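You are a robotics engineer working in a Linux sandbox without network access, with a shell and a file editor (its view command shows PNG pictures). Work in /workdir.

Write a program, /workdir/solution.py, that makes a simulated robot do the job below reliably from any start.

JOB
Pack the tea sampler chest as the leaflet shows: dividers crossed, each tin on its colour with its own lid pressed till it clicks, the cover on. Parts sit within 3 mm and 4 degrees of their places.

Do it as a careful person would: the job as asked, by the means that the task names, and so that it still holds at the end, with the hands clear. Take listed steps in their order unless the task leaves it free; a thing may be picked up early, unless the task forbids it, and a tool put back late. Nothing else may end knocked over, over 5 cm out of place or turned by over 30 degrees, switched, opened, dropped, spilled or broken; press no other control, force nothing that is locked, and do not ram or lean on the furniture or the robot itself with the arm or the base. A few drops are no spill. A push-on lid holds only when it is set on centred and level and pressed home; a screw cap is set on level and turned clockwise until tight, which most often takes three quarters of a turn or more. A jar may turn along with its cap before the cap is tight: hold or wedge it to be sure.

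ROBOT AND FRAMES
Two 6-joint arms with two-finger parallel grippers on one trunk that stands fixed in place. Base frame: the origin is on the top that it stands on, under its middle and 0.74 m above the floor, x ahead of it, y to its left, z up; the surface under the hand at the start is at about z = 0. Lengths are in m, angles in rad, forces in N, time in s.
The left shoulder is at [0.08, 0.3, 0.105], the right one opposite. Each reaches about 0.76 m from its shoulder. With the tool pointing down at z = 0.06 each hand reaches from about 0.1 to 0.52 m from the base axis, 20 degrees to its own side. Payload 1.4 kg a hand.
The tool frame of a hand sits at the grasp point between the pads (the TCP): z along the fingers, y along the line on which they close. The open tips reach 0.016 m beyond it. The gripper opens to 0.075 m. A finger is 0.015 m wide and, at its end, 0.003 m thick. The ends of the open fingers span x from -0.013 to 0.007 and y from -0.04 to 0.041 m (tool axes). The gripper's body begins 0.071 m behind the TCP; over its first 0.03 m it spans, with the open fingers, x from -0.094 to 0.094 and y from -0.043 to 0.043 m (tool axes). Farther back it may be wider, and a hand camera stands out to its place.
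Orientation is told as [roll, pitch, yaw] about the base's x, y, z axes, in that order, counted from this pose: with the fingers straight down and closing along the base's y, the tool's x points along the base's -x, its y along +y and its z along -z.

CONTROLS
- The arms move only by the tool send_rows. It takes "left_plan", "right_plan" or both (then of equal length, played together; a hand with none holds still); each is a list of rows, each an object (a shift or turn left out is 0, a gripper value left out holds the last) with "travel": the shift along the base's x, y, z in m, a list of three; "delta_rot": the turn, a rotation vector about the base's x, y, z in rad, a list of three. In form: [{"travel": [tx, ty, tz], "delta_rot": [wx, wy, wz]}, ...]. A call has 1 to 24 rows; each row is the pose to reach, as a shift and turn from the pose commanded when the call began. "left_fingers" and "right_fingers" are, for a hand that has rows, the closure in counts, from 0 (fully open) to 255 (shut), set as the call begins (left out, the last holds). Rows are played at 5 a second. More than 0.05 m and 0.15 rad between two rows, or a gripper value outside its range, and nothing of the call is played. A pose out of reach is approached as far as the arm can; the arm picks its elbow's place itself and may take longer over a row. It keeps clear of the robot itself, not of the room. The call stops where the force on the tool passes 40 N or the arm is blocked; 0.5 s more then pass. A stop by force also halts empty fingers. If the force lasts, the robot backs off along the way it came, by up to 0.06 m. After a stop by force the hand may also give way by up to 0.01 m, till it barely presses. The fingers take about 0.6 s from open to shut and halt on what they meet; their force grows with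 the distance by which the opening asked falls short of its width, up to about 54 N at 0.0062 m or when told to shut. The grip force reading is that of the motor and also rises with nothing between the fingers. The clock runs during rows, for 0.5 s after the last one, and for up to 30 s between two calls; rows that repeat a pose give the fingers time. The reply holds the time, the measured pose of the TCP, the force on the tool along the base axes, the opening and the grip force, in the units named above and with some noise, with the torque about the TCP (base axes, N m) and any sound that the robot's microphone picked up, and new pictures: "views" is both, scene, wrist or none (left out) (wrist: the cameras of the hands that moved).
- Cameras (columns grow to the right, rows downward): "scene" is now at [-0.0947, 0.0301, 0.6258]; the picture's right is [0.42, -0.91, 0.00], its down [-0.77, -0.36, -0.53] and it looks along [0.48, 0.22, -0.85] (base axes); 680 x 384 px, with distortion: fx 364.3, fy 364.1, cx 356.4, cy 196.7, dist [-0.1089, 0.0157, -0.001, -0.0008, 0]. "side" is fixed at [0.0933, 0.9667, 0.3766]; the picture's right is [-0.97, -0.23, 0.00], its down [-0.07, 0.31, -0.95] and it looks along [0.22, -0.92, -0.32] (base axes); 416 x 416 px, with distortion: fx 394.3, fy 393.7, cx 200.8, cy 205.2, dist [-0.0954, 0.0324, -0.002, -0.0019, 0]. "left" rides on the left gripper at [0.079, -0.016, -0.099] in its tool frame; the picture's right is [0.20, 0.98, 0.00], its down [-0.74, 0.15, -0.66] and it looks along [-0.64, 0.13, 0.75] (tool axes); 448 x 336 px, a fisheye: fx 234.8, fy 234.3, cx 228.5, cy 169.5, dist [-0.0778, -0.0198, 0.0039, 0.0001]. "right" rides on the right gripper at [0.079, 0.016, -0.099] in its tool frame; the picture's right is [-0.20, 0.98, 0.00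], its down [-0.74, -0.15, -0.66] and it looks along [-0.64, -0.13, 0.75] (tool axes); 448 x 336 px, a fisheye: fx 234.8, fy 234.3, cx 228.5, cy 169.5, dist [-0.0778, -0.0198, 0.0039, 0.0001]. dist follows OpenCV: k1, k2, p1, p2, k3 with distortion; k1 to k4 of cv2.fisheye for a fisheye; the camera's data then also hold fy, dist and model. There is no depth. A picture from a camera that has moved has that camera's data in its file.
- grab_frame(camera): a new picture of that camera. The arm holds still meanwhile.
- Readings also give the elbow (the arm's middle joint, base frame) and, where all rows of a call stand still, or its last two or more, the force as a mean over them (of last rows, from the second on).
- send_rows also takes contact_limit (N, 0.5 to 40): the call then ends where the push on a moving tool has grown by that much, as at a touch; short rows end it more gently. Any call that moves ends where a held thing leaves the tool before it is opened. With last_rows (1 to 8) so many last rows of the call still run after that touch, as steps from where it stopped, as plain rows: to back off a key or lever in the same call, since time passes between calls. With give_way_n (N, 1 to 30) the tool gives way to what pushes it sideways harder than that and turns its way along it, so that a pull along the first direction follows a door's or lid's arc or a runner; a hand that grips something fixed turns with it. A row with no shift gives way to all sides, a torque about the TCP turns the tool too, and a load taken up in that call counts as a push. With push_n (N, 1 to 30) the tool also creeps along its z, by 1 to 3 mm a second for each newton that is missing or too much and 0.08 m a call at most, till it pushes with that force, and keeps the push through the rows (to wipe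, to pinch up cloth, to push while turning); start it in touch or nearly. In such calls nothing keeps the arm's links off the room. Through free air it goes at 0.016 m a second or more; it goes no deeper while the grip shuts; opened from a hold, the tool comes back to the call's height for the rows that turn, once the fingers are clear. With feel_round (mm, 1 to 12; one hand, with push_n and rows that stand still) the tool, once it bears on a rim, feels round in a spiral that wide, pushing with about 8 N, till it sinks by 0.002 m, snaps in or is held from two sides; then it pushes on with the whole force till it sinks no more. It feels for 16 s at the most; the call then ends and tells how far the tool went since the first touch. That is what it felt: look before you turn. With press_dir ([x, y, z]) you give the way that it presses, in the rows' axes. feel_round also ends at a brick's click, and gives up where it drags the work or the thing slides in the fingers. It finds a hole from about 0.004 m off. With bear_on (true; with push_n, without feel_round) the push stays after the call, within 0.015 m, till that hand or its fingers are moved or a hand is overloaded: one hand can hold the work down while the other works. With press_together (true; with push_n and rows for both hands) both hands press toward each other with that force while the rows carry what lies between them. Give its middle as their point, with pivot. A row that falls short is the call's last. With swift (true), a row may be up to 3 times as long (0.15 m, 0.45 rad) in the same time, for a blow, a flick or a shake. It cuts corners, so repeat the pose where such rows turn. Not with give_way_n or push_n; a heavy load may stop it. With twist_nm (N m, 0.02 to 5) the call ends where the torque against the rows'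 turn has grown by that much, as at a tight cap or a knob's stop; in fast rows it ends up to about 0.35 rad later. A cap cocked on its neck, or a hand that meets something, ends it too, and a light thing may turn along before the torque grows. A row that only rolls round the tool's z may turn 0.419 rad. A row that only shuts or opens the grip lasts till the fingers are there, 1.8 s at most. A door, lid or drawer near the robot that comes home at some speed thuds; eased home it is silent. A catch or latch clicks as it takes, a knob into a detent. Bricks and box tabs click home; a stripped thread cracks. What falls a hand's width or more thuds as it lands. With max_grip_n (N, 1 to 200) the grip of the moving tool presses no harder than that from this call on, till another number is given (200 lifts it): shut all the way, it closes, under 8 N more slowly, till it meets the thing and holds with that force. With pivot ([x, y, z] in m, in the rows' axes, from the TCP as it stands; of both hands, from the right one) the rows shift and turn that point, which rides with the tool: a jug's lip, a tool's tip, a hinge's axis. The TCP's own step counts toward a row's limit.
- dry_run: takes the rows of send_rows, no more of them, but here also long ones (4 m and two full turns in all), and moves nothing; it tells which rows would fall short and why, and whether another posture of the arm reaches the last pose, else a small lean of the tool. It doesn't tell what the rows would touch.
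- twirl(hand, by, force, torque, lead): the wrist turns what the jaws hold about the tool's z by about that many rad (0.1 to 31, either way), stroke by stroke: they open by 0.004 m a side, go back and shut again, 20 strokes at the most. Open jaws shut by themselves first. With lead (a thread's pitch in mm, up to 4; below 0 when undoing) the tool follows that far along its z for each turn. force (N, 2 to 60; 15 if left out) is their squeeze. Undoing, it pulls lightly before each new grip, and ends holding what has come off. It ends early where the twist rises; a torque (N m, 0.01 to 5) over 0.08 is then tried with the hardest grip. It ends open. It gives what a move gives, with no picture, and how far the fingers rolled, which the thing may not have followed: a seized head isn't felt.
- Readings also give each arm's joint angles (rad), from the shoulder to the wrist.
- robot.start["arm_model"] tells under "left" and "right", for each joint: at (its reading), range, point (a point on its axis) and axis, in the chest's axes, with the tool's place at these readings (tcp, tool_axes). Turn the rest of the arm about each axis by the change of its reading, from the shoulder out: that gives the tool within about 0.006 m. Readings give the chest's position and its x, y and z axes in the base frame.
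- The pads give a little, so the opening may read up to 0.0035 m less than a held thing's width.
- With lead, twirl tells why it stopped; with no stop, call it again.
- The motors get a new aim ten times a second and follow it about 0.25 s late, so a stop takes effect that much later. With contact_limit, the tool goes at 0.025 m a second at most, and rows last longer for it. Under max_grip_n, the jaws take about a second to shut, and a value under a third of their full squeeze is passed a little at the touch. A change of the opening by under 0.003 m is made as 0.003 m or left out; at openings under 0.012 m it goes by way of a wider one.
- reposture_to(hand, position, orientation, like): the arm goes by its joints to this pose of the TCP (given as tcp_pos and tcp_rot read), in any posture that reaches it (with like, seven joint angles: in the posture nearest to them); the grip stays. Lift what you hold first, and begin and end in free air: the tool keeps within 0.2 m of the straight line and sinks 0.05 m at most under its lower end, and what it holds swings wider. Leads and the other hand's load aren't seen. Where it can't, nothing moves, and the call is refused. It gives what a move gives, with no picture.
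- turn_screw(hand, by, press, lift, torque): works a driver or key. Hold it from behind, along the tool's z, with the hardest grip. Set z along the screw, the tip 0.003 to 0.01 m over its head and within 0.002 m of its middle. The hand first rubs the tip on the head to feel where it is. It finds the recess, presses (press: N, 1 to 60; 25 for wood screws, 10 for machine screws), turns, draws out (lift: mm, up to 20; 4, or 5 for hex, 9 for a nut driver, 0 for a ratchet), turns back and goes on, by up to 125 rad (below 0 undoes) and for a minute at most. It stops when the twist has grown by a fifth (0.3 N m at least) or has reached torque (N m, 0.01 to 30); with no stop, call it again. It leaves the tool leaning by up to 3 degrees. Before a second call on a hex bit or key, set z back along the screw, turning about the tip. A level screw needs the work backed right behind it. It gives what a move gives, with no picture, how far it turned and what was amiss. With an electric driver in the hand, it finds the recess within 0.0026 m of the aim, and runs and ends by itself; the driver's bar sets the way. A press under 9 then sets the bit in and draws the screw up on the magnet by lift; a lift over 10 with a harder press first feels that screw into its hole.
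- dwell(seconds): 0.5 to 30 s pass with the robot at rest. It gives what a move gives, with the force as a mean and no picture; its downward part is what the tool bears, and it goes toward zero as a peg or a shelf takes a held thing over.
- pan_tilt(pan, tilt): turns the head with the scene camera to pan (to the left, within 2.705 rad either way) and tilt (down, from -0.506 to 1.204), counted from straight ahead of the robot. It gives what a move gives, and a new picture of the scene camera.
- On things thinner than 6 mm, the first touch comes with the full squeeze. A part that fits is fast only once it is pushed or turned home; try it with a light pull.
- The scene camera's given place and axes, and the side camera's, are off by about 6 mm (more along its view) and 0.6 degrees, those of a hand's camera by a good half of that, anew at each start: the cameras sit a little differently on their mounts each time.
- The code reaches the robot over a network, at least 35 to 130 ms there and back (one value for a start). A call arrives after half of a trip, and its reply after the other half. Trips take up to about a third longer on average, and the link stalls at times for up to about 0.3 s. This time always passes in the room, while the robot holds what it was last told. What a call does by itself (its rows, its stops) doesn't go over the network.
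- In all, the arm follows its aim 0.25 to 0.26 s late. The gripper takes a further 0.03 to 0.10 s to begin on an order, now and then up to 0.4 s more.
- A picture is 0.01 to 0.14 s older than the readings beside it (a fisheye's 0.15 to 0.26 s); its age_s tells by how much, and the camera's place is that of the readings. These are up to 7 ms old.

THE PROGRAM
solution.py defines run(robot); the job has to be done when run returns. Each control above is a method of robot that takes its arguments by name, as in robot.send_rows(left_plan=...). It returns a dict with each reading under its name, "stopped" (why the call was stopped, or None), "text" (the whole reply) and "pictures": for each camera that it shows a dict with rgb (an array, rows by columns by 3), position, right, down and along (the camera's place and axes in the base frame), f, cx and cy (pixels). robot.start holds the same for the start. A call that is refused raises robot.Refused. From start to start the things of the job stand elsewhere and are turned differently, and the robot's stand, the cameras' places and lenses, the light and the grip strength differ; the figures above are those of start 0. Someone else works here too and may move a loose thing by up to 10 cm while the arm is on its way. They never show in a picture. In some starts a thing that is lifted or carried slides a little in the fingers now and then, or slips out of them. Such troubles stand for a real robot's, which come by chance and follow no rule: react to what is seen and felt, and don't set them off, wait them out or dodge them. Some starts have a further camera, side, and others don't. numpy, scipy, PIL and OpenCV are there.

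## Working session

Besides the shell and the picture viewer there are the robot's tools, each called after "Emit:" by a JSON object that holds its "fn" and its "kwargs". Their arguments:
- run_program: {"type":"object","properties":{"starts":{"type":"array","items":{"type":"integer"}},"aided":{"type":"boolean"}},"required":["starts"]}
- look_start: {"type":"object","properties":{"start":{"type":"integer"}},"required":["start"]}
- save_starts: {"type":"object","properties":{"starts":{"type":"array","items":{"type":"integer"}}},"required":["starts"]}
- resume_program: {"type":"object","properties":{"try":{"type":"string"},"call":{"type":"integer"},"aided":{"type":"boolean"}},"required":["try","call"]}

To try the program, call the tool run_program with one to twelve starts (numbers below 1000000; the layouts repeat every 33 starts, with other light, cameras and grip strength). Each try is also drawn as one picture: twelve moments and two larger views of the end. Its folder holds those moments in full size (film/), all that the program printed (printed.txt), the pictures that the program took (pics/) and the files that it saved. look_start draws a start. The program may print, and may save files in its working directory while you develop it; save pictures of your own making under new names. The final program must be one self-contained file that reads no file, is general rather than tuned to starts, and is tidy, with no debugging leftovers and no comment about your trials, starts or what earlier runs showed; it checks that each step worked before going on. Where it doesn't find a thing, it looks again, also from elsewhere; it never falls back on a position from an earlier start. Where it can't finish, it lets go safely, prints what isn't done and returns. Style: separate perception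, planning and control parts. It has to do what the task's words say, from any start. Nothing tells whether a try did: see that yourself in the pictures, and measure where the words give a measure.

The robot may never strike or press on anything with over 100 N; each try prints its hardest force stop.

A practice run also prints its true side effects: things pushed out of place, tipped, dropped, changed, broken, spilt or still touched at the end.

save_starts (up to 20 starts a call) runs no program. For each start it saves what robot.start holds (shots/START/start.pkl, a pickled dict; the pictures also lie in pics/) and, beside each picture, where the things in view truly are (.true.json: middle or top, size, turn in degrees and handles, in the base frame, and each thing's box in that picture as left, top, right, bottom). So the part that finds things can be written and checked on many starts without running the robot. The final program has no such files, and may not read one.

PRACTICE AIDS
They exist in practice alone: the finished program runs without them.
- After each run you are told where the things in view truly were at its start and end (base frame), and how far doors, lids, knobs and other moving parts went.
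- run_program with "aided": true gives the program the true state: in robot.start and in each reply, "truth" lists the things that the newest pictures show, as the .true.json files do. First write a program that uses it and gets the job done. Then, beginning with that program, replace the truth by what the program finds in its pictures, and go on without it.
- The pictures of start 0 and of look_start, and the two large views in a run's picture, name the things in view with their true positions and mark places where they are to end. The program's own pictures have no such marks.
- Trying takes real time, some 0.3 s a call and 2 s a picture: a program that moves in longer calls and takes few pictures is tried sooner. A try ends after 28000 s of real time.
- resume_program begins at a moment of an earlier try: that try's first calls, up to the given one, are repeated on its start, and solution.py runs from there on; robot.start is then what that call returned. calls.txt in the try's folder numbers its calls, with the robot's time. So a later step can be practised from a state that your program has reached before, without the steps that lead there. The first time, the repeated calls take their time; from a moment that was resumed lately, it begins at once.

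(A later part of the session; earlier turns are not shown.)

```bash
cd /workdir && cat src/b_*.py; cat tmp/h9.py
```

```text
# ======================================================================================
# Models: the arms, the hands and the things
# ======================================================================================

SIDES = {"left": 1, "right": -1}
TOOL_DOWN = rigid(np.diag([-1.0, 1.0, -1.0]))
OPEN_WIDTH = 0.075
PAD = shift(1.5 * MM, 0, 13 * MM)
REST = {"left": (1.3, -0.15, 0.1, -0.45, 0, 0), "right": (0, -0.75, 0.55, -0.35, 0, 0)}


class Kinematics:
    """One arm. Its angles are: swing, shoulder, elbow, wrist pitch, wrist roll, tool turn;
    all are zero with the upper arm upright, the forearm ahead and the tool down."""

    UPPER, FORE, DROP = 0.264, np.array([0.245, 0.0, 0.06]), 0.074
    SHOULDER, TOOL = np.array([0.02, 0.0, 0.105]), np.array([0.044, 0.0, 0.1663])
    AXES = (2, 1, 1, 1, 0, 2)
    LOW = np.array([-2.5, -1.536, -1.1, -3.107, -1.536, -2.059])
    HIGH = np.array([2.5, 2.059, 1.483, -0.035, 1.536, 2.059])
    FLANGE = TOOL_DOWN @ shift(*TOOL)
    LINKS = [shift(*step) for step in ((0, 0, 0), SHOULDER, (0, 0, UPPER), FORE, (0, 0, -DROP), (0, 0, 0))]

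    def __init__(self, side):
        self.root = Body("foot", foot_solids(), shift(0.06, 0.3 * SIDES[side]))

    @property
    def base(self):
        return self.root.pose[:3, 3]

    def frames(self, angles):
        """The frames after each joint, then the tool's."""
        frames, pose = [], self.root.pose
        for link, axis, angle in zip(self.LINKS, self.AXES, angles):
            pose = pose @ link @ turn(axis, angle)
            frames.append(pose)
        return frames + [pose @ self.FLANGE]

    def forward(self, angles):
        return self.frames(angles)[-1]

    def jacobian(self, angles):
        """Shift and turn of the tool, along the base's axes, for each joint."""
        frames = self.frames(angles)
        axes = np.array([frame[:3, axis] for frame, axis in zip(frames, self.AXES)])
        levers = frames[-1][:3, 3] - np.array([frame[:3, 3] for frame in frames[:-1]])
        return np.c_[np.cross(axes, levers), axes].T

    def solve(self, pose):
        """The angles for a tool pose, or None where the arm is too short."""
        wrist = pose[:3, 3] - pose[:3, :3] @ self.TOOL - self.base
        swing = np.arctan2(wrist[1], wrist[0])
        back = turn(2, -swing)[:3, :3]
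        hand = back @ pose[:3, :3] @ TOOL_DOWN[:3, :3]
        pitch = np.arctan2(hand[0, 2], hand[2, 2])
        roll = -np.arcsin(np.clip(hand[1, 2], -1, 1))
        spin = np.arctan2(hand[1, 0], hand[1, 1])
        x, _, z = back @ wrist + self.DROP * np.array([np.sin(pitch), 0, np.cos(pitch)]) - self.SHOULDER
        span, fore = np.hypot(x, z), norm(self.FORE)
        if not 0.05 < span < self.UPPER + fore - 0.002:
            return None
        shoulder = np.arctan2(x, z) - np.arccos((span ** 2 + self.UPPER ** 2 - fore ** 2) / (2 * span * self.UPPER))
        forearm = np.arctan2(self.FORE[2], self.FORE[0]) - np.arctan2(
            z - self.UPPER * np.cos(shoulder), x - self.UPPER * np.sin(shoulder))
        return np.array([swing, shoulder, forearm - shoulder, pitch - forearm, roll, spin])

    def room(self, angles):
        """How far the tightest joint is from its end."""
        if angles is None:
            return -1.0
        return min((angles - self.LOW).min(), (self.HIGH - angles).min())


# A finger in the tool's frame, in millimetres: z, back x, front x, inner y, outer y.
FINGER = np.array([[15.5, -4.0, 7.0, 0.07, 3.5],
                   [-0.4, -18.0, 5.4, 0.13, 5.2],
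                   [-48.6, -64.0, 6.9, 3.7, 23.1],
                   [-71.0, -70.0, 6.9, 3.7, 23.2]])
# The edge of the hand that meets the table first when the fingers lean on their backs.
HEEL = np.array([(-90, y, -48) for y in range(-40, 41, 10)]) * MM


def finger_solids(sign):
    def corners(row):
        z, back, front, inner, outer = row
        return [(x, sign * y, z) for x in (back, front) for y in (inner, outer)]
    return [Hull(np.array(corners(a) + corners(b)) * MM, "finger") for a, b in zip(FINGER, FINGER[1:])]


def palm_solids(mount):
    """The gripper's rail, its motor, and the camera on its stalk."""
    def block(x, y, z):
        return np.array(list(itertools.product(x, y, z))) * MM
    camera = carry(mount, block((-14, 14), (-14, 14), (-28, -1)))
    stalk = np.vstack([block((-10,), (-10, 10), (-135, -112)), carry(mount, block((-9, 9), (-9, 9), (-22, -6)))])
    return [box((-80, 12), (-62, 62), (-105, -66), "hidden", edged=False),
            box((-80, -5), (-35, 35), (-185, -105), "hidden", edged=False),
            Hull(camera, "hidden", edged=False), Hull(stalk, "hidden", edged=False)]


def link_solids():
    """Rough boxes round the links that follow each joint."""
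    spans = [[((-38, 52), (-40, 40), (0, 135))],
             [((-30, 30), (-34, 34), (-20, 220)), ((-36, 36), (-44, 44), (220, 300))],
             [((-30, 70), (-42, 42), (-5, 90)), ((70, 275), (-32, 32), (30, 90))],
             [((-35, 75), (-35, 35), (-105, 30))], [], []]
    return [[box(*span, "hidden", edged=False) for span in link] for link in spans]


def camera_mount(side):
    right, along = np.array([0.2035 * SIDES[side], 0.9791, 0]), np.array([-0.643, 0.1336 * SIDES[side], 0.7541])
    axes = Rotation.from_matrix(np.array([right, np.cross(along, right), along]).T).as_matrix()
    return rigid(axes, (0.0793, -0.016 * SIDES[side], -0.0993))


def mast_solids():
    """The foot of the head's pole, and the pole, which leans back."""
    pole = [(x + back, y, z) for x in (-22, 22) for y in (-22, 22) for back, z in ((0, 150), (-50, 420))]
    return [Drum(46, (0, 65), "hidden", edged=False), Drum(32, (65, 150), "hidden", edged=False),
            Hull(np.array(pole) * MM, "hidden", edged=False)]


def foot_solids():
    """A wedge round an arm's mounting plate and first motor."""
    corners = [(x, sign * y, z) for x in (-40, 40) for sign in (-1, 1) for y, z in ((105, 0), (105, 8), (36, 62))]
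    return [Hull(np.array(corners) * MM, "hidden", edged=False)]


COLOURS = ("red", "yellow", "green", "blue")
FLOOR, LEDGE, RIM = 8 * MM, 29.5 * MM, 42 * MM
SPOTS = {"red": (-32.75, 30.75), "yellow": (32.75, 30.75), "green": (-32.75, -30.75), "blue": (32.75, -30.75)}
DIVIDER_LENGTH = {"dark": 134 * MM, "pale": 126 * MM}
DIVIDER_HEIGHT = 33 * MM
TIN_HEIGHT, LID_HEIGHT = 58 * MM, 15 * MM
# A lid's rim over its tin's foot when it is pressed home, and how much higher it lies before.
LID_SEAT, LID_PROUD = 47.6 * MM, 1.1 * MM


def frame_solids(inner, outer, z, material):
    """Four walls round a rectangle, from its inner and outer half sizes."""
    (a, b), (c, d) = inner, outer
    return [box((-c, c), (b, d), z, material), box((-c, c), (-d, -b), z, material),
            box((a, c), (-b, b), z, material), box((-c, -a), (-b, b), z, material)]


def chest_solids():
    return (frame_solids((64.1, 60.1), (72, 68), (8, 41.5), "wood")
            + frame_solids((72, 68), (78, 74), (0.8, 29), "wood")
            + [box((-72, 72), (-68, 68), (0.8, 8), "floor", edged=False)]
            + [Drum(21, (8, 8.3), colour, at=SPOTS[colour]) for colour in COLOURS])


def cover_solids():
    return (frame_solids((73.2, 69.2), (77.7, 73.7), (0.3, 45.9), "wood")
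            + [box((-73.2, 73.2), (-69.2, 69.2), (44, 45.8), "glass", edged=False),
               box((-77, 77), (-9, 9), (45.8, 48.7), "wood"), box((-9, 9), (-73, 73), (45.8, 48.7), "wood"),
               Drum(5, (48.7, 56), "brass", edged=False), Drum(11.8, (56.2, 68.2), "brass")])


def tin_solids(colour):
    return [Drum(27.1, (0.6, 45.8), colour + " label", ends="steel"), Drum(25.5, (45.8, 57.2), "steel", edged=False),
            Drum(23.25, (57.9, 58.0), "tea")]


def lid_solids(colour):
    return [Drum(27.5, (0.0, 12.0), colour), Drum(26.0, (12.0, 15.0), colour)]


def divider_solids(shade):
    half = DIVIDER_LENGTH[shade] / MM / 2 - 0.35
    return [box((-half, half), (-1.55, 1.55), (0.5, 32.6), shade)]


def block_solids():
    lugs = [box((x - 8, x + 8), (y + side * 2, y + side * 7), (8, 20), "block")
            for x in (-42, 42) for y in (-26, 26) for side in (-1, 1)]
    return [box((-54.4, 54.4), (-35.7, 35.7), (0.2, 8), "block")] + lugs


def leaflet_solids():
    """Eight pictures on a board that leans back on a stand; it faces its own -y."""
    def plate(x, up, thickness, material, edged):
        corners = np.array(list(itertools.product(x, thickness, up))) * MM
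        return Hull(carry(shift(0, -0.095) @ turn(0, -28 * DEG), corners), material, edged)
    panels = [plate((x - 36, x + 36), (up - 24, up + 24), (-0.5, 0), "print", False)
              for x in (-155, -52, 52, 155) for up in (60, 182)]
    stand = [(x, y, z) for x in (-195, 195) for y, z in ((-90, 0), (90, 0), (0, 170))]
    return panels + [plate((-210, 210), (0, 300), (0, 2), "paper", True),
                     Hull(np.array(stand) * MM, "hidden", edged=False)]


@dataclass(frozen=True)
class Kind:
    """What the things of one kind share."""
    period: float               # the turn after which they look the same; 0 if they are round
    height: float
    grip_depth: float = 0.0     # how far below the top the pads hold them
    grip_width: float = 0.0
    entry: float = 0.0          # how far above its seat a thing begins to need exact aim
    play: float = 0.0           # how exact that aim has to be
    plain: float = 0.58         # the share of its edges that a picture has to show
    taper: float = 0.0          # how far its wall leans in toward the top

    def lying(self):
        """The pose of a round thing that rests on its side."""
        return shift(z=self.grip_width / 2) @ turn(1, np.pi / 2 + self.taper) @ shift(z=-self.height / 2)

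    def overturned(self):
        return shift(z=self.height) @ turn(0, np.pi)


LEAFLET, CHEST, BLOCK = Kind(2 * np.pi, 0.265, plain=0.35), Kind(2 * np.pi, RIM), Kind(2 * np.pi, 0.02)
DIVIDER = Kind(np.pi, DIVIDER_HEIGHT, 13 * MM, 3 * MM, RIM - FLOOR, 0.5 * MM, 0.48)
TIN = Kind(0.0, TIN_HEIGHT, 16 * MM, 54 * MM, RIM - FLOOR, 1.0 * MM)
LID = Kind(0.0, LID_HEIGHT, 8.5 * MM, 55 * MM, TIN_HEIGHT - LID_SEAT, 0.6 * MM, taper=3 * DEG)
COVER = Kind(np.pi, 69 * MM, 9 * MM, 24 * MM, RIM - LEDGE, 0.6 * MM)


class Thing(Body):
    def __init__(self, name, kind, solids, pose=None, parent=None):
        super().__init__(name, solids, pose, parent)
        self.kind = kind
        self.known = self.lost = self.fallen = self.clicked = False

    def postures(self):
        """The ways in which it may rest on the table, each with the turn after which it looks the same."""
        may_lie = self.fallen and self.kind in (TIN, LID)
        return [(np.eye(4), self.kind.period)] + [(self.kind.lying(), 2 * np.pi)] * may_lie


def squared(thing, pose):
    """A thing's pose in the tool's frame once the pads have closed: they turn a divider square to them."""
    normal = pose[:3, 1] * np.sign(pose[1, 1]) * (thing.kind is DIVIDER)
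    return PAD @ from_twist(np.r_[0, 0, 0, np.cross(normal, [0, 1, 0])]) @ inverse(PAD) @ pose


def make_things():
    """All things by name, in the order in which they are looked for."""
    things = [Thing("chest", CHEST, chest_solids()), Thing("cover", COVER, cover_solids()),
              Thing("block", BLOCK, block_solids()), Thing("leaflet", LEAFLET, leaflet_solids())]
    things += [Thing(shade + " divider", DIVIDER, divider_solids(shade), shift(0, y, FLOOR), things[2])
               for shade, y in (("dark", -0.026), ("pale", 0.026))]
    things += [Thing(colour + " tin", TIN, tin_solids(colour)) for colour in COLOURS]
    things += [Thing(colour + " lid", LID, lid_solids(colour)) for colour in COLOURS]
    return {thing.name: thing for thing in things}


import sys; sys.path.insert(0,'/workdir/tools')
from dv import *
rng=np.random.default_rng(0); res={}
for pat in sys.argv[1:]:
  for d in sorted(glob.glob('/workdir/runs/'+pat)):
    if not os.path.exists(d+'/log.pkl'): continue
    L=pickle.load(open(d+'/log.pkl','rb')); W=World(L['start'])
    for i,(name,shot,b,call,a) in enumerate(L['looks']):
        if name=='scene' or call==0: continue
        tr=L['calls'][call-1][2].get('truth'); tr=tr if isinstance(tr,list) else (tr or {}).get('things',[]); T={true_name(t['name']):t for t in tr}
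        for c in COLOURS:
            restore(W,a); t=W.things[c+' lid']; cam=W.limbs[name].camera
            if t.parent is not None or t.name not in T or not t.known: continue
            tilt=T[t.name].get('tilt') or 0; cls='edge' if 60<tilt<120 else 'over' if tilt>120 else 'up'
            p=np.array(T[t.name]['centre']); dist=norm(p-cam.world()[:3,3])
            if dist>.3 or p[2]>.035 or rng.random()>{'up':.04,'over':.3,'edge':1}[cls]: continue
            pic=Picture(shot)
            if not pic.shows(pic.project(carry(inverse(cam.world()),p)),25) or cam.world()[2,3]<.035: continue
            W.lose(t); W.note=[]; W.search(View(pic,cam),[t])
            got='none' if not t.known else ('edge' if on_its_side(t.pose) else 'flat')+('' if norm(carry(t.world(),t.middle)-p)<.015 else '!')
            res[cls,got]=res.get((cls,got),0)+1
            if got!=('edge' if cls=='edge' else 'flat'): print(d[-12:],i,c,cls,got,'%.2f'%dist,['%s %.2f %d/%d %.2f'%('E' if on_its_side(n[4]) else 'F',n[1],n[2].found,n[2].expected,n[3]) for n in W.note],flush=True)
print(res)
```

```bash
cd /workdir && cat src/g_task.py
```

```text
# ======================================================================================
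# Control: the job
# ======================================================================================

HEAD_AT_WORK = (0.1, 0.98)
# Places to look from: an arm, its angles, and the head's pan and tilt.
LOOKOUTS = [("right", REST["right"], HEAD_AT_WORK),
            ("right", (0.6, -0.3, 0.25, -0.45, 0, 0), (-0.45, 1.1)),
            ("left", (-0.3, -0.5, 0.5, -0.3, 0, 1.7), (0.6, 1.1)),
            ("right", (0.0, -0.5, 0.5, -0.3, 0, -1.7), (-0.8, 1.1)),
            ("right", (0.8, -0.4, 0.4, -0.3, 0, 1.3), (0.0, 1.2)),
            ("left", (-0.8, -0.4, 0.4, -0.3, 0, -1.3), (0.3, 0.8))]
# By how much the aim at a seat is shifted, from one snag to the next.
NUDGES = np.array([(0, 0), (0, 0), (1.5, 0), (-1.5, 0), (0, 1), (0, -1), (2.5, 0), (-2.5, 0),
                   (1.5, 1), (-1.5, -1), (1.5, -1), (-1.5, 1)]) * MM
FINE, FAIR, TRIES = 2.0 * MM, 3.0 * MM, 16


class Packer:
    """Does the leaflet's steps one by one, and checks each of them in the pictures."""

    def __init__(self, robot):
        self.robot, self.world = robot, World(robot.start)
        self.planner = Planner(self.world)
        self.arms = {side: Arm(robot, self.world, side) for side in SIDES}
        self.steps = packing_order(self.world.things)
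        self.origins, self.aim, self.tries = {}, None, dict.fromkeys(self.world.things.values(), 0)
        self.tolerance = {thing: FINE if thing.kind is TIN else FAIR for thing, _ in self.steps}
        self.head = None

    # ---- Looking ----

    def see(self, reply, cameras):
        """Takes in a reply's pictures; returns the view of the last one."""
        for camera in cameras:
            view = self.world.observe(camera, reply["pictures"][camera])
            self.world.search(view, self.world.missing())
        return view

    def look(self, arm, scene=False):
        return self.see(arm.wait(views="both" if scene else "wrist"), ["scene"] * scene + [arm.side])

    def aim_head(self, direction):
        reply = self.robot.pan_tilt(pan=direction[0], tilt=direction[1])
        self.head = direction
        self.world.follow(reply)
        self.see(reply, ["scene"])

    def survey(self, wanted):
        """Looks from one place after another until the wanted things are found."""
        places = [(side, self.arms[side].kinematics.forward(angles), direction) for side, angles, direction in LOOKOUTS]
        places[1:1] = [(*vantage, HEAD_AT_WORK) for thing in self.world.missing() if thing.fallen and thing in wanted
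                       for vantage in self.planner.vantages(thing)]
        for side, pose, direction in places:
            with contextlib.suppress(Setback):
                self.travel(self.use(side), pose, None if self.world.held(side) else OPEN_WIDTH)
            self.aim_head(direction)
            if self.world.misses(wanted):
                self.look(self.arms[side])
            say('  survey', [thing.name for thing in self.world.missing()])  # DEV
            if not self.world.misses(wanted):
                break
        if self.head != HEAD_AT_WORK:
            self.aim_head(HEAD_AT_WORK)

    # ---- Moving ----

    def travel(self, arm, goal, width=None):
        route = self.planner.route(arm.side, goal, max(arm.limb.width, width or 0))
        if route is None or not arm.reaches(route):
            raise Setback(f"the {arm.side} arm has no free way")
        arm.follow(route, **({} if width is None else arm.fingers(width)))

    def rest(self, arm):
        if not arm.limb.rests():
            self.travel(arm, arm.kinematics.forward(REST[arm.side]))

    def use(self, side):
        """The arm on one side, once the other one is out of its way."""
        for other in SIDES.keys() - {side}:
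            self.rest(self.arms[other])
        return self.arms[side]

    def lift(self, arm, most):
        """Lifts the hand straight up, by no more than the arm can."""
        heights = [height for height in np.arange(most, 0.005, -0.005)
                   if self.planner.room(arm.side, raised(arm.pose(), height)) > 0.02]
        if heights:
            arm.line(raised(arm.pose(), heights[0]), 0.011, free=False)

    def rise(self, arm):
        """Lifts the hand clear of the things; a second move makes up for what the first one lacks."""
        load = self.world.held(arm.side)
        for _ in range(2):
            self.lift(arm, TRAVEL_HEIGHT - (carry(arm.pose(), PAD[:3, 3])[2] if load is None else load.lowest()))

    # ---- Taking and putting ----

    def take(self, arm, thing, plan):
        """Picks a thing up; returns False if it is no longer where the plan expected it."""
        goal = thing.world() @ plan.hold
        self.aim = arm.side, goal
        self.travel(arm, raised(goal, plan.rise), open_width(thing))
        for scene, height, step in ((True, thing.kind.grip_depth + 0.012, 0.02), (False, MM, 0.008)):
            self.look(arm, scene)
            before, goal = goal, thing.world() @ plan.hold
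            if (thing.lost or norm(difference(goal, before)[:3]) > 0.015 or self.planner.room(arm.side, goal) < 0.02
                    or self.planner.gaps(arm.side, goal, arm.limb.width, thing).min() < -MM):
                self.rise(arm)
                return False
            descent = straight(arm.pose(), raised(goal, height), step)
            if scene and not arm.reaches(descent + [raised(goal, -2 * MM)]):
                raise Setback(f"the {arm.side} arm cannot get down to it")
            arm.follow(descent, free=scene)
        if self.look(arm).refutes(thing) or norm(difference(thing.world() @ plan.hold, arm.pose())[:3]) > 8 * MM:
            raise Setback("the fingers did not get round it")
        arm.home(thing.world() @ plan.hold, PAD[:3, 3], 1.4 * MM)
        say('  grip miss', difference(thing.world() @ plan.hold, arm.pose()) / [MM, MM, MM, DEG, DEG, DEG])  # DEV
        arm.wait(4, **arm.fingers(0))
        if not arm.grips(thing):
            arm.wait(3, **arm.fingers(open_width(thing)))
            raise Setback("the fingers did not close on it")
        self.origins[thing] = Body("origin", (), thing.pose, thing.parent)
        self.world.grasp(thing, arm.side, plan.hold)
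        self.lift(arm, plan.rise)
        self.check_load(arm, thing, pivot=3)
        return True

    def check_load(self, arm, thing, scene=False, slide=0.0, pivot=0.0):
        """Sees how the thing lies between the pads, where it may have slid (mm) and pivoted (degrees)."""
        self.world.unsettle(thing, loose(slide, 0, slide, 0, pivot))
        self.look(arm, scene or thing.kind is COVER)
        if arm.limb.width < 0.3 * thing.kind.grip_width:
            raise Setback("it is not in the hand")

    def put(self, arm, thing, seat):
        """Brings the held thing to a seat and lets it go there."""
        target, arm.heard = self.bring(arm, thing, seat), ""
        if seat.parent is not None and not any(self.insert(arm, thing, target, nudge) for nudge in NUDGES):
            raise Setback("it does not go in")
        if seat.parent is None or thing.kind is TIN:
            self.set_down(arm, thing, target, 0.7 * MM if seat.parent else 4 * MM)
        say('  down', offset(thing, target) / [MM, MM, MM, DEG, DEG, DEG])  # DEV
        arm.wait()
        self.world.release(thing, target)
        if thing.kind is LID and thing.parent is not None and "snap" in arm.heard:
            self.world.click(thing)
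        arm.wait(3, **arm.fingers(release_width(thing)))
        self.lift(arm, thing.kind.grip_depth + 0.025)
        self.look(arm, scene=thing.kind is COVER)
        say('  left', offset(thing, target) / [MM, MM, MM, DEG, DEG, DEG], thing.lost)  # DEV

    def bring(self, arm, thing, seat):
        """Carries the held thing over a seat, and follows the seat if that has been moved."""
        base = [other for other in self.world.things.values() if other.parent is None and seat.rides_on(other)]
        for _ in range(4):
            if self.world.misses(base):
                self.survey(base)
            station = self.planner.station(arm.side, thing, seat.world(), inverse(thing.pose), release_width(thing))
            if np.isinf(station.cost) or self.world.misses(base):
                break
            target = Body("target", (), turn(2, station.turn), seat)
            self.aim = arm.side, carrying(thing, target, 0)
            self.travel(self.use(arm.side), carrying(thing, target, station.rise))
            self.check_load(arm, thing, scene=True, slide=0.5, pivot=3)
            if norm(offset(thing, target)[:2]) < 0.025 and not self.world.misses(base):
                if arm.reaches(straight(arm.pose(), carrying(thing, target, 0))):
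                    return target
                self.planner.avoid(*self.aim)
        raise Setback("it cannot be brought to its seat")

    def insert(self, arm, thing, target, nudge):
        """Aims the held thing just over its seat and lowers it; returns False if it snags."""
        kind, aim = thing.kind, Body("aim", (), shift(*nudge), target)
        arm.line(carrying(thing, aim, kind.entry + 9 * MM))
        self.check_load(arm, thing)
        for attempt in range(4):
            arm.home(carrying(thing, aim, kind.entry + 3 * MM), thing.pose[:3, 3], kind.play)
            before = offset(thing, aim)  # DEV
            self.check_load(arm, thing)
            say('  aim', before[:3] / MM, offset(thing, aim) / [MM, MM, MM, DEG, DEG, DEG])  # DEV
            if norm(offset(thing, aim)[:2]) < kind.play * (1.4 + 0.3 * attempt):
                break
        for height in (kind.entry - 8 * MM, 4 * MM if kind is TIN else -3 * MM):
            arm.line(raised(arm.pose(), height - offset(thing, aim)[2]), 4 * MM, free=False)
            say('  lower', round(height / MM), offset(thing, aim) / [MM, MM, MM, DEG, DEG, DEG])  # DEV
            if offset(thing, aim)[2] > max(height, -MM) + 4 * MM:
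                self.lift(arm, kind.entry + 9 * MM - offset(thing, aim)[2])
                self.check_load(arm, thing, scene=True, slide=1.5, pivot=6)
                return False
        return True

    def set_down(self, arm, thing, target, tolerance):
        """Lowers the held thing on to a flat seat, anew until a picture shows it on the spot."""
        if offset(thing, target)[2] > 0.01:
            arm.line(carrying(thing, target, 8 * MM))
            self.check_load(arm, thing)
            arm.line(carrying(thing, target, 0), 3 * MM, free=False)
        for attempt in range(4):
            arm.home(carrying(thing, target, 0), thing.pose[:3, 3], tolerance, free=False)
            before = offset(thing, target)  # DEV
            self.look(arm)
            say('  set', before[:3] / MM, offset(thing, target) / [MM, MM, MM, DEG, DEG, DEG])  # DEV
            if norm(offset(thing, target)[:2]) < tolerance * (1.3 + 0.2 * attempt):
                break

    def press(self, lid):
        """Presses a lid that lies on its tin, harder and harder, until it clicks; a stubborn one more briskly."""
        plan, tips = self.planner.pressing(lid), np.array([1.5, 0, 15.5]) * MM
        if plan.side is None:
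            raise Setback(f"no arm can press the {lid.name}")
        arm, self.aim = self.use(plan.side), (plan.side, lid.world() @ plan.hold)
        self.travel(arm, raised(lid.world() @ plan.hold, plan.rise), 0.0)
        if self.look(arm).refutes(lid):
            raise Setback(f"the {lid.name} is not to be seen on its tin")
        arm.heard = ""
        arm.home(raised(lid.world() @ plan.hold, 4 * MM), tips, 1.0 * MM)
        # No dry runs while it presses: their replies carry no sounds.
        most = next((force for force in (40, 32, 24) if arm.allows([arm.bearing(tips, 1.2 * force)])), 0)
        with contextlib.suppress(Setback):
            arm.line(raised(lid.world() @ plan.hold, -2 * MM), 2.1 * MM, free=False)
            for asked in range(8, most + 1, 4 if self.tries[lid] < 3 else 8):
                if arm.push(tips, asked) > 33 or "snap" in arm.heard:
                    break
                say('  push', asked, LOG['calls'][-1][2][arm.side + '_ft_force'], carry(inverse(lid.world()) @ arm.pose(), tips) / MM)  # DEV
            arm.push(tips, 0.0)
        if "snap" in arm.heard:
            self.world.click(lid)
        self.lift(arm, plan.rise)
        self.world.unsettle(lid, loose(0.7, 0.7))
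        self.look(arm)
        say('  pressed', lid.clicked, offset(lid.parent, dict(self.steps)[lid.parent])[:3] / MM, lid.pose[:3, 3] / MM)  # DEV
        if not lid.clicked:
            raise Setback("it did not click")

    # ---- The job ----

    def seated(self, thing, seat):
        return thing.parent is seat.parent and not thing.lost and norm(offset(thing, seat)[:3]) < self.tolerance[thing]

    def undone(self):
        """The steps that are left; a lid that lies on its tin is pressed before all else.
        The cover goes on only when all else has been checked, and shuts that in."""
        if self.seated(*self.steps[-1]):
            return []
        steps = [(thing, seat) for thing, seat in self.steps
                 if not self.seated(thing, seat) or (thing.kind is LID and not thing.clicked)]
        return sorted(steps, key=lambda step: not self.seated(*step))

    def do_step(self, thing, seat):
        self.aim = None
        needed = [other for other in self.world.things.values() if thing.rides_on(other) or seat.rides_on(other)]
        if self.world.misses(needed):
            self.survey(needed)
            if thing.lost and thing.parent is not None:
                self.world.lose(thing)
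            if self.world.misses(needed):
                thing.fallen = True
                raise Setback("it is not to be found")
        elif self.seated(thing, seat):
            self.press(thing)
        else:
            plan, target = self.planner.transfer(thing, seat)
            if plan.side is None:
                raise Setback("no arm can move it")
            say(thing.name, plan.side, round(180 - lean_of(plan.hold) / DEG), round(plan.cost, 1), target.name, carry(plan.hold, PAD[:3, 3]) / MM, round(lean_of(thing.world()) / DEG), round(lean_of(target.world()) / DEG))  # DEV
            arm = self.use(plan.side)
            if self.take(arm, thing, plan):
                self.put(arm, thing, target)

    def dropped(self, thing):
        """A thing has left the hand: it is sought in its seat if it was right over that, else on the table."""
        for seat in (dict(self.steps)[thing], self.origins[thing]):
            if seat.parent is not None and norm(offset(thing, seat)[:2]) < 0.008:
                self.world.release(thing, Body("target", (), None, seat))
                thing.lost = True
                return
        self.world.lose(thing)

    def free_hand(self, arm):
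        """Lifts a hand clear and sets what it holds aside, back where it came from, or else in its seat."""
        thing = self.world.held(arm.side)
        if thing is not None and arm.limb.width < 0.3 * thing.kind.grip_width:
            self.dropped(thing)
        self.rise(arm)
        thing = self.world.held(arm.side)
        if thing is not None:
            spots = [] if thing.kind is DIVIDER else list(self.planner.free_spots(thing))
            seats = spots + [self.origins[thing], dict(self.steps)[thing]]
            self.put(arm, thing, self.planner.reachable(arm.side, thing, seats))

    def let_go(self, arm):
        """The last resort: lowers what a hand holds on to whatever lies under it, and opens."""
        thing, lowest = self.world.held(arm.side), arm.pose()
        while (thing.lowest(lowest @ thing.pose) > MM and self.planner.room(arm.side, lowest) > 0.03
               and self.planner.gaps(arm.side, lowest, arm.limb.width, load=thing).min() > 0):
            lowest = raised(lowest, -MM)
        with contextlib.suppress(Setback):
            arm.line(lowest, 0.008, free=False)
        self.world.lose(thing)
        with contextlib.suppress(Setback):
            arm.wait(3, **arm.fingers(release_width(thing)))
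            self.rise(arm)

    def note(self, subject, setback):
        """Reports a setback, and keeps later plans from the pose that it came in."""
        print(f"{subject}: {setback}.")
        say('SETBACK', subject, setback)  # DEV
        if self.aim is not None:
            self.planner.avoid(*self.aim)
        self.aim = None

    def recover(self):
        for arm in self.arms.values():
            for _ in range(3):
                try:
                    self.free_hand(arm)
                    break
                except Setback as setback:
                    self.note(f"Freeing the {arm.side} hand", setback)
            if self.world.held(arm.side):
                self.let_go(arm)

    def run(self):
        # The arms hide too much of the leaflet at first.
        view = self.world.observe("scene", self.robot.start["pictures"]["scene"])
        self.world.search(view, [thing for thing in self.world.missing() if thing.kind is not LEAFLET])
        self.survey(self.world.things.values())
        while self.undone():
            thing, seat = self.undone()[0]
            self.tries[thing] += 1
            if self.tries[thing] > TRIES:
                break
            try:
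                self.do_step(thing, seat)
            except Setback as setback:
                self.note(f"The {thing.name}", setback)
                self.recover()
            if self.seated(thing, seat) or self.tries[thing] > 3:
                self.tolerance[thing] = FAIR
        for arm in self.arms.values():
            with contextlib.suppress(Setback):
                self.rest(arm)
        for thing, _ in self.undone():
            print(f"Not done: the {thing.name}.")


def run(robot):
    Packer(robot).run()
```

```bash
cd /workdir && grep -n "class TableMap" -A130 src/c_vision.py; cat tools/dv.py tools/ed.py tools/build.py tools/flip2.py
```

```text
312:class TableMap:
313-    """A picture laid flat on the table top, in which things are sought by their colours."""
314-
315-    CELL, CORNER, SHAPE = 3 * MM, np.array([-0.15, -0.81]), (480, 540)
316-
317-    def __init__(self, picture, camera):
318-        self.camera = camera.world()
319-        self.rays = self._rays(np.indices(self.SHAPE).transpose(1, 2, 0))
320-        pixels = picture.project(self.rays)
321-        self.seen = picture.shows(pixels) & (self.rays[..., 2] > 0.1)
322-        self.tones = picture.tones(picture.sample(pixels))
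323-        self.layers = {}
324-
325-    def _rays(self, cells):
326-        spots = cells * self.CELL + self.CORNER
327-        return unit(carry(inverse(self.camera), np.concatenate([spots, 0 * spots[..., :1]], -1)))
328-
329-    def _layer(self, material, width=1):
330-        if (material, width) not in self.layers:
331-            layer = (likeness(self.tones, material) * self.seen).astype(np.float32)
332-            self.layers[material, width] = cv2.blur(layer, (width, width))
333-        return self.layers[material, width]
334-
335-    def _seeds(self, thing, known, count):
336-        """Cells where much of the thing's main colour lies that no known body accounts for."""
337-        evidence = self._layer(MATERIAL_INDEX[thing.solids[0].material])
338-        cells = evidence > 0.2
339-        cells[cells] = cast_rays(known, self.camera, self.rays[cells])[2] < 0
340-        width = int(1.2 * thing.size / self.CELL)
341-        evidence = cv2.blur(evidence * cells, (width, width))
342-        seeds = []
343-        while len(seeds) < count and evidence.max() > 0.012:
344-            seeds.append(np.array(np.unravel_index(evidence.argmax(), self.SHAPE)))
345-            cv2.circle(evidence, seeds[-1][::-1].tolist(), int(0.9 * width), 0, -1)
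346-        return seeds
347-
348-    def _match(self, thing, parts, seed, posture, period):
349-        """The score and pose of the best match of the thing's colours near a seed."""
350-        generator = np.random.default_rng(0)
351-        stride = max(1, int(thing.size / 16 / self.CELL))
352-        eye, shrink = self.camera[:3, 3], 1 - thing.middle[2] / self.camera[2, 3]
353-        centre = eye[:2] + (seed * self.CELL + self.CORNER - eye[:2]) * shrink
354-        half = int((thing.size + norm(centre - eye[:2]) / eye[2] * thing.middle[2]) / shrink / self.CELL / stride) + 2
355-        cells = seed + (np.indices((2 * half + 1,) * 2).reshape(2, -1).T - half) * stride
356-        rays, slides = self._rays(cells), (np.indices((25, 25)).reshape(2, -1).T - 12) * stride
357-        best = 0.0, None
358-        for yaw in np.arange(0, period + 1e-3, 10 * DEG):
359-            thing.pose = upright(*centre, 0, yaw) @ posture
360-            depth, material = cast_rays(parts, self.camera, rays)[:2]
361-            shown = (material != TABLE) & (material != HIDDEN)
362-            if shown.sum() <= 4 * (material == HIDDEN).sum():
363-                continue
364-            near = cv2.dilate(shown.reshape(2 * half + 1, -1).astype(np.uint8), np.ones((5, 5), np.uint8)).ravel() > 0
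365-            gain = np.where(shown, eye[2] / -(rays @ self.camera[2, :3] * depth), 1 / shrink)
366-            score, total = 0, 0
367-            for index in np.unique(material[shown]):
368-                unlike = near & (likeness(MATERIAL_TABLE[:, :3], index) < 0.3)[material]
369-                weight = (material == index).sum() ** 0.4
370-                total += weight
371-                for sign, mask in ((1, material == index), (-1, unlike)):
372-                    chosen = generator.permutation(np.flatnonzero(mask))[:70]
373-                    if len(chosen):
374-                        spots = (cells[chosen] + slides[:, None] * gain[chosen, None]).astype(np.float32)
375-                        values = cv2.remap(self._layer(index, stride), spots[..., 1], spots[..., 0], cv2.INTER_NEAREST)
376-                        score = score + sign * weight * values.mean(1)
377-            if score.max() / total > best[0]:
378-                best = score.max() / total, upright(*(centre + slides[score.argmax()] * self.CELL), 0, yaw) @ posture
379-        return best
380-
381-    def candidates(self, thing, parts, known):
382-        """Likely poses of a thing, with the parts that ride on it, the best first."""
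383-        pose = thing.pose
384-        seeds = self._seeds(thing, known, 3 if thing.kind.period else 6)
385-        matches = [self._match(thing, parts, seed, *posture) for seed in seeds for posture in thing.postures()]
386-        thing.pose = pose
387-        return sorted((match for match in matches if match[0] > 0.1), key=lambda match: -match[0])
388-
389-
import sys,os,pickle,json,glob,time
sys.path.insert(0,'/workdir/tools')
import build,types
sol=types.ModuleType('sol');sys.modules['sol']=sol;_src=build.source();open('/workdir/tools/sol.py','w').write(_src);exec(compile(_src,'/workdir/tools/sol.py','exec'),sol.__dict__)
from sol import *
from mont import mont
np.set_printoptions(precision=2,suppress=True,linewidth=170)
def loadshot(f):
    c=json.load(open(f[:-4]+'.json'));c['rgb']=cv2.imread(f)[:,:,::-1].copy();return c
def readpose(r,h): return rigid(Rotation.from_euler('xyz',r[h+'_tcp_rot']).as_matrix(),r[h+'_tcp_pos'])@TOOL_DOWN
def tw(v): return np.r_[v[:3]/MM,v[3:]/DEG]
def draw(pic,fits,s=3,box=None,gamma=.7,label=None):
    if not isinstance(fits,(list,tuple)): fits=[fits]
    fits=[f.debug if hasattr(f,'debug') else f for f in fits if hasattr(f,'debug') or isinstance(f,tuple)]
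    im=pic.rgb[:,:,::-1].astype('uint8');H,W=im.shape[:2]
    if box=='auto' and fits:
        U=np.vstack([f[0].pixels for f in fits]);box=[max(0,int(U[:,0].min())-8),max(0,int(U[:,1].min())-8),min(W,int(U[:,0].max())+9),min(H,int(U[:,1].max())+9)]
    x0,y0,x1,y1=box if box and box!='auto' else (0,0,W,H)
    z=(255*(cv2.resize(im[y0:y1,x0:x1],None,fx=s,fy=s,interpolation=cv2.INTER_CUBIC)/255.)**gamma).astype('uint8')
    for o,m,miss,w in fits:
        for p,k in zip(o.pixels,m):
            cv2.circle(z,(int(((p[0]-x0+.5)*s-.5)*16),int(((p[1]-y0+.5)*s-.5)*16)),13,(0,255,0) if k else (255,0,255),-1,cv2.LINE_AA,4)
    return cv2.rotate(z,cv2.ROTATE_180) if pic.fisheye else z
def truth(s):
    T={}
    for f in glob.glob(f'/workdir/shots/{s}/pics/*.true.json'):
        for t in json.load(open(f))['things']: T[t['name']]=t
    return T
def wire(im,pic,campose,bodies,s=1,col=(0,255,255)):
    for b in bodies:
        V=inverse(campose)@b.world()
        for so in b.solids:
            if isinstance(so,Hull): P=so.wire
            else:
                e=so.edged;so.edged=True;P=so.edges(inverse(V)[:3,3])[0];so.edged=e
            P=carry(V,P);P=P[P[:,2]>.02]
            for p in pic.project(P): cv2.circle(im,(int((p[0]+.5)*s),int((p[1]+.5)*s)),0,col,-1)
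    return im
def sub(f,a,b):
    f='/workdir/src/'+{'a':'a_geometry','b':'b_models','c':'c_vision','d':'d_world','e':'e_planning','f':'f_control','g':'g_task'}[f]+'.py'
    s=open(f).read(); assert s.count(a)==1,(f,a,s.count(a)); open(f,'w').write(s.replace(a,b))
def cut(f,a,b,new):
    f='/workdir/src/'+{'a':'a_geometry','b':'b_models','c':'c_vision','d':'d_world','e':'e_planning','f':'f_control','g':'g_task'}[f]+'.py'
    s=open(f).read(); assert s.count(a)==1,(f,a,s.count(a)); i=s.index(a); j=s.index(b,i+len(a)) if b else len(s); open(f,'w').write(s[:i]+new+s[j:])
import glob,sys,re
def source(dev=True):
    s=''.join(open(f).read() for f in sorted(glob.glob('/workdir/src/[a-y]_*.py')))
    if not dev: s=''.join(l for l in s.splitlines(True) if '# DEV' not in l)
    return s.rstrip()+'\n'+('\n\n'+open('/workdir/tools/devlog.py').read() if dev else '')
if __name__=='__main__':
    mode=sys.argv[1] if len(sys.argv)>1 else 'dev'
    if mode=='final': open('/workdir/solution.py','w').write(source(False))
    else: open('/workdir/solution.py','w').write(source()+''.join('\n\n'+open(f).read() for f in sys.argv[1:]))
def true_tilt(robot, name):
    tr = robot.grab_frame(camera='scene').get('truth'); tr = tr if isinstance(tr, list) else tr['things']
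    return next((t.get('tilt') for t in tr if true_name(t['name']) == name), None)
_do_step = Packer.do_step
def do_step(P, thing, seat):
    W = P.world; pick = COLOURS[int(abs(P.robot.start['left_tcp_pos'][0]) * 1e4) % 4] + ' lid'
    if thing.name == pick and not hasattr(P, 'flipped'):
        P.flipped = True; lid = thing; n = len(LOG['calls'])
        W.put(lid, None, lid.pose @ LID.overturned(), loose(2, 2))
        for k in range(6):
            if lid.known and not lid.lost and not toppled(lid.pose): break
            try: _do_step(P, lid, seat)
            except Setback as e: P.note('pretend ' + thing.name, e); P.recover()
        for a in P.arms.values(): P.rest(a)
        tilt = true_tilt(P.robot, lid.name); print('FLIP', pick, 'legs', k, 'tilt', tilt); say('RESULT', pick, k, tilt)
        W.lose(lid); lid.pose = upright(*lid.pose[:2, 3]); P.planner.failures = []
        return
    _do_step(P, thing, seat)
Packer.do_step = do_step
```

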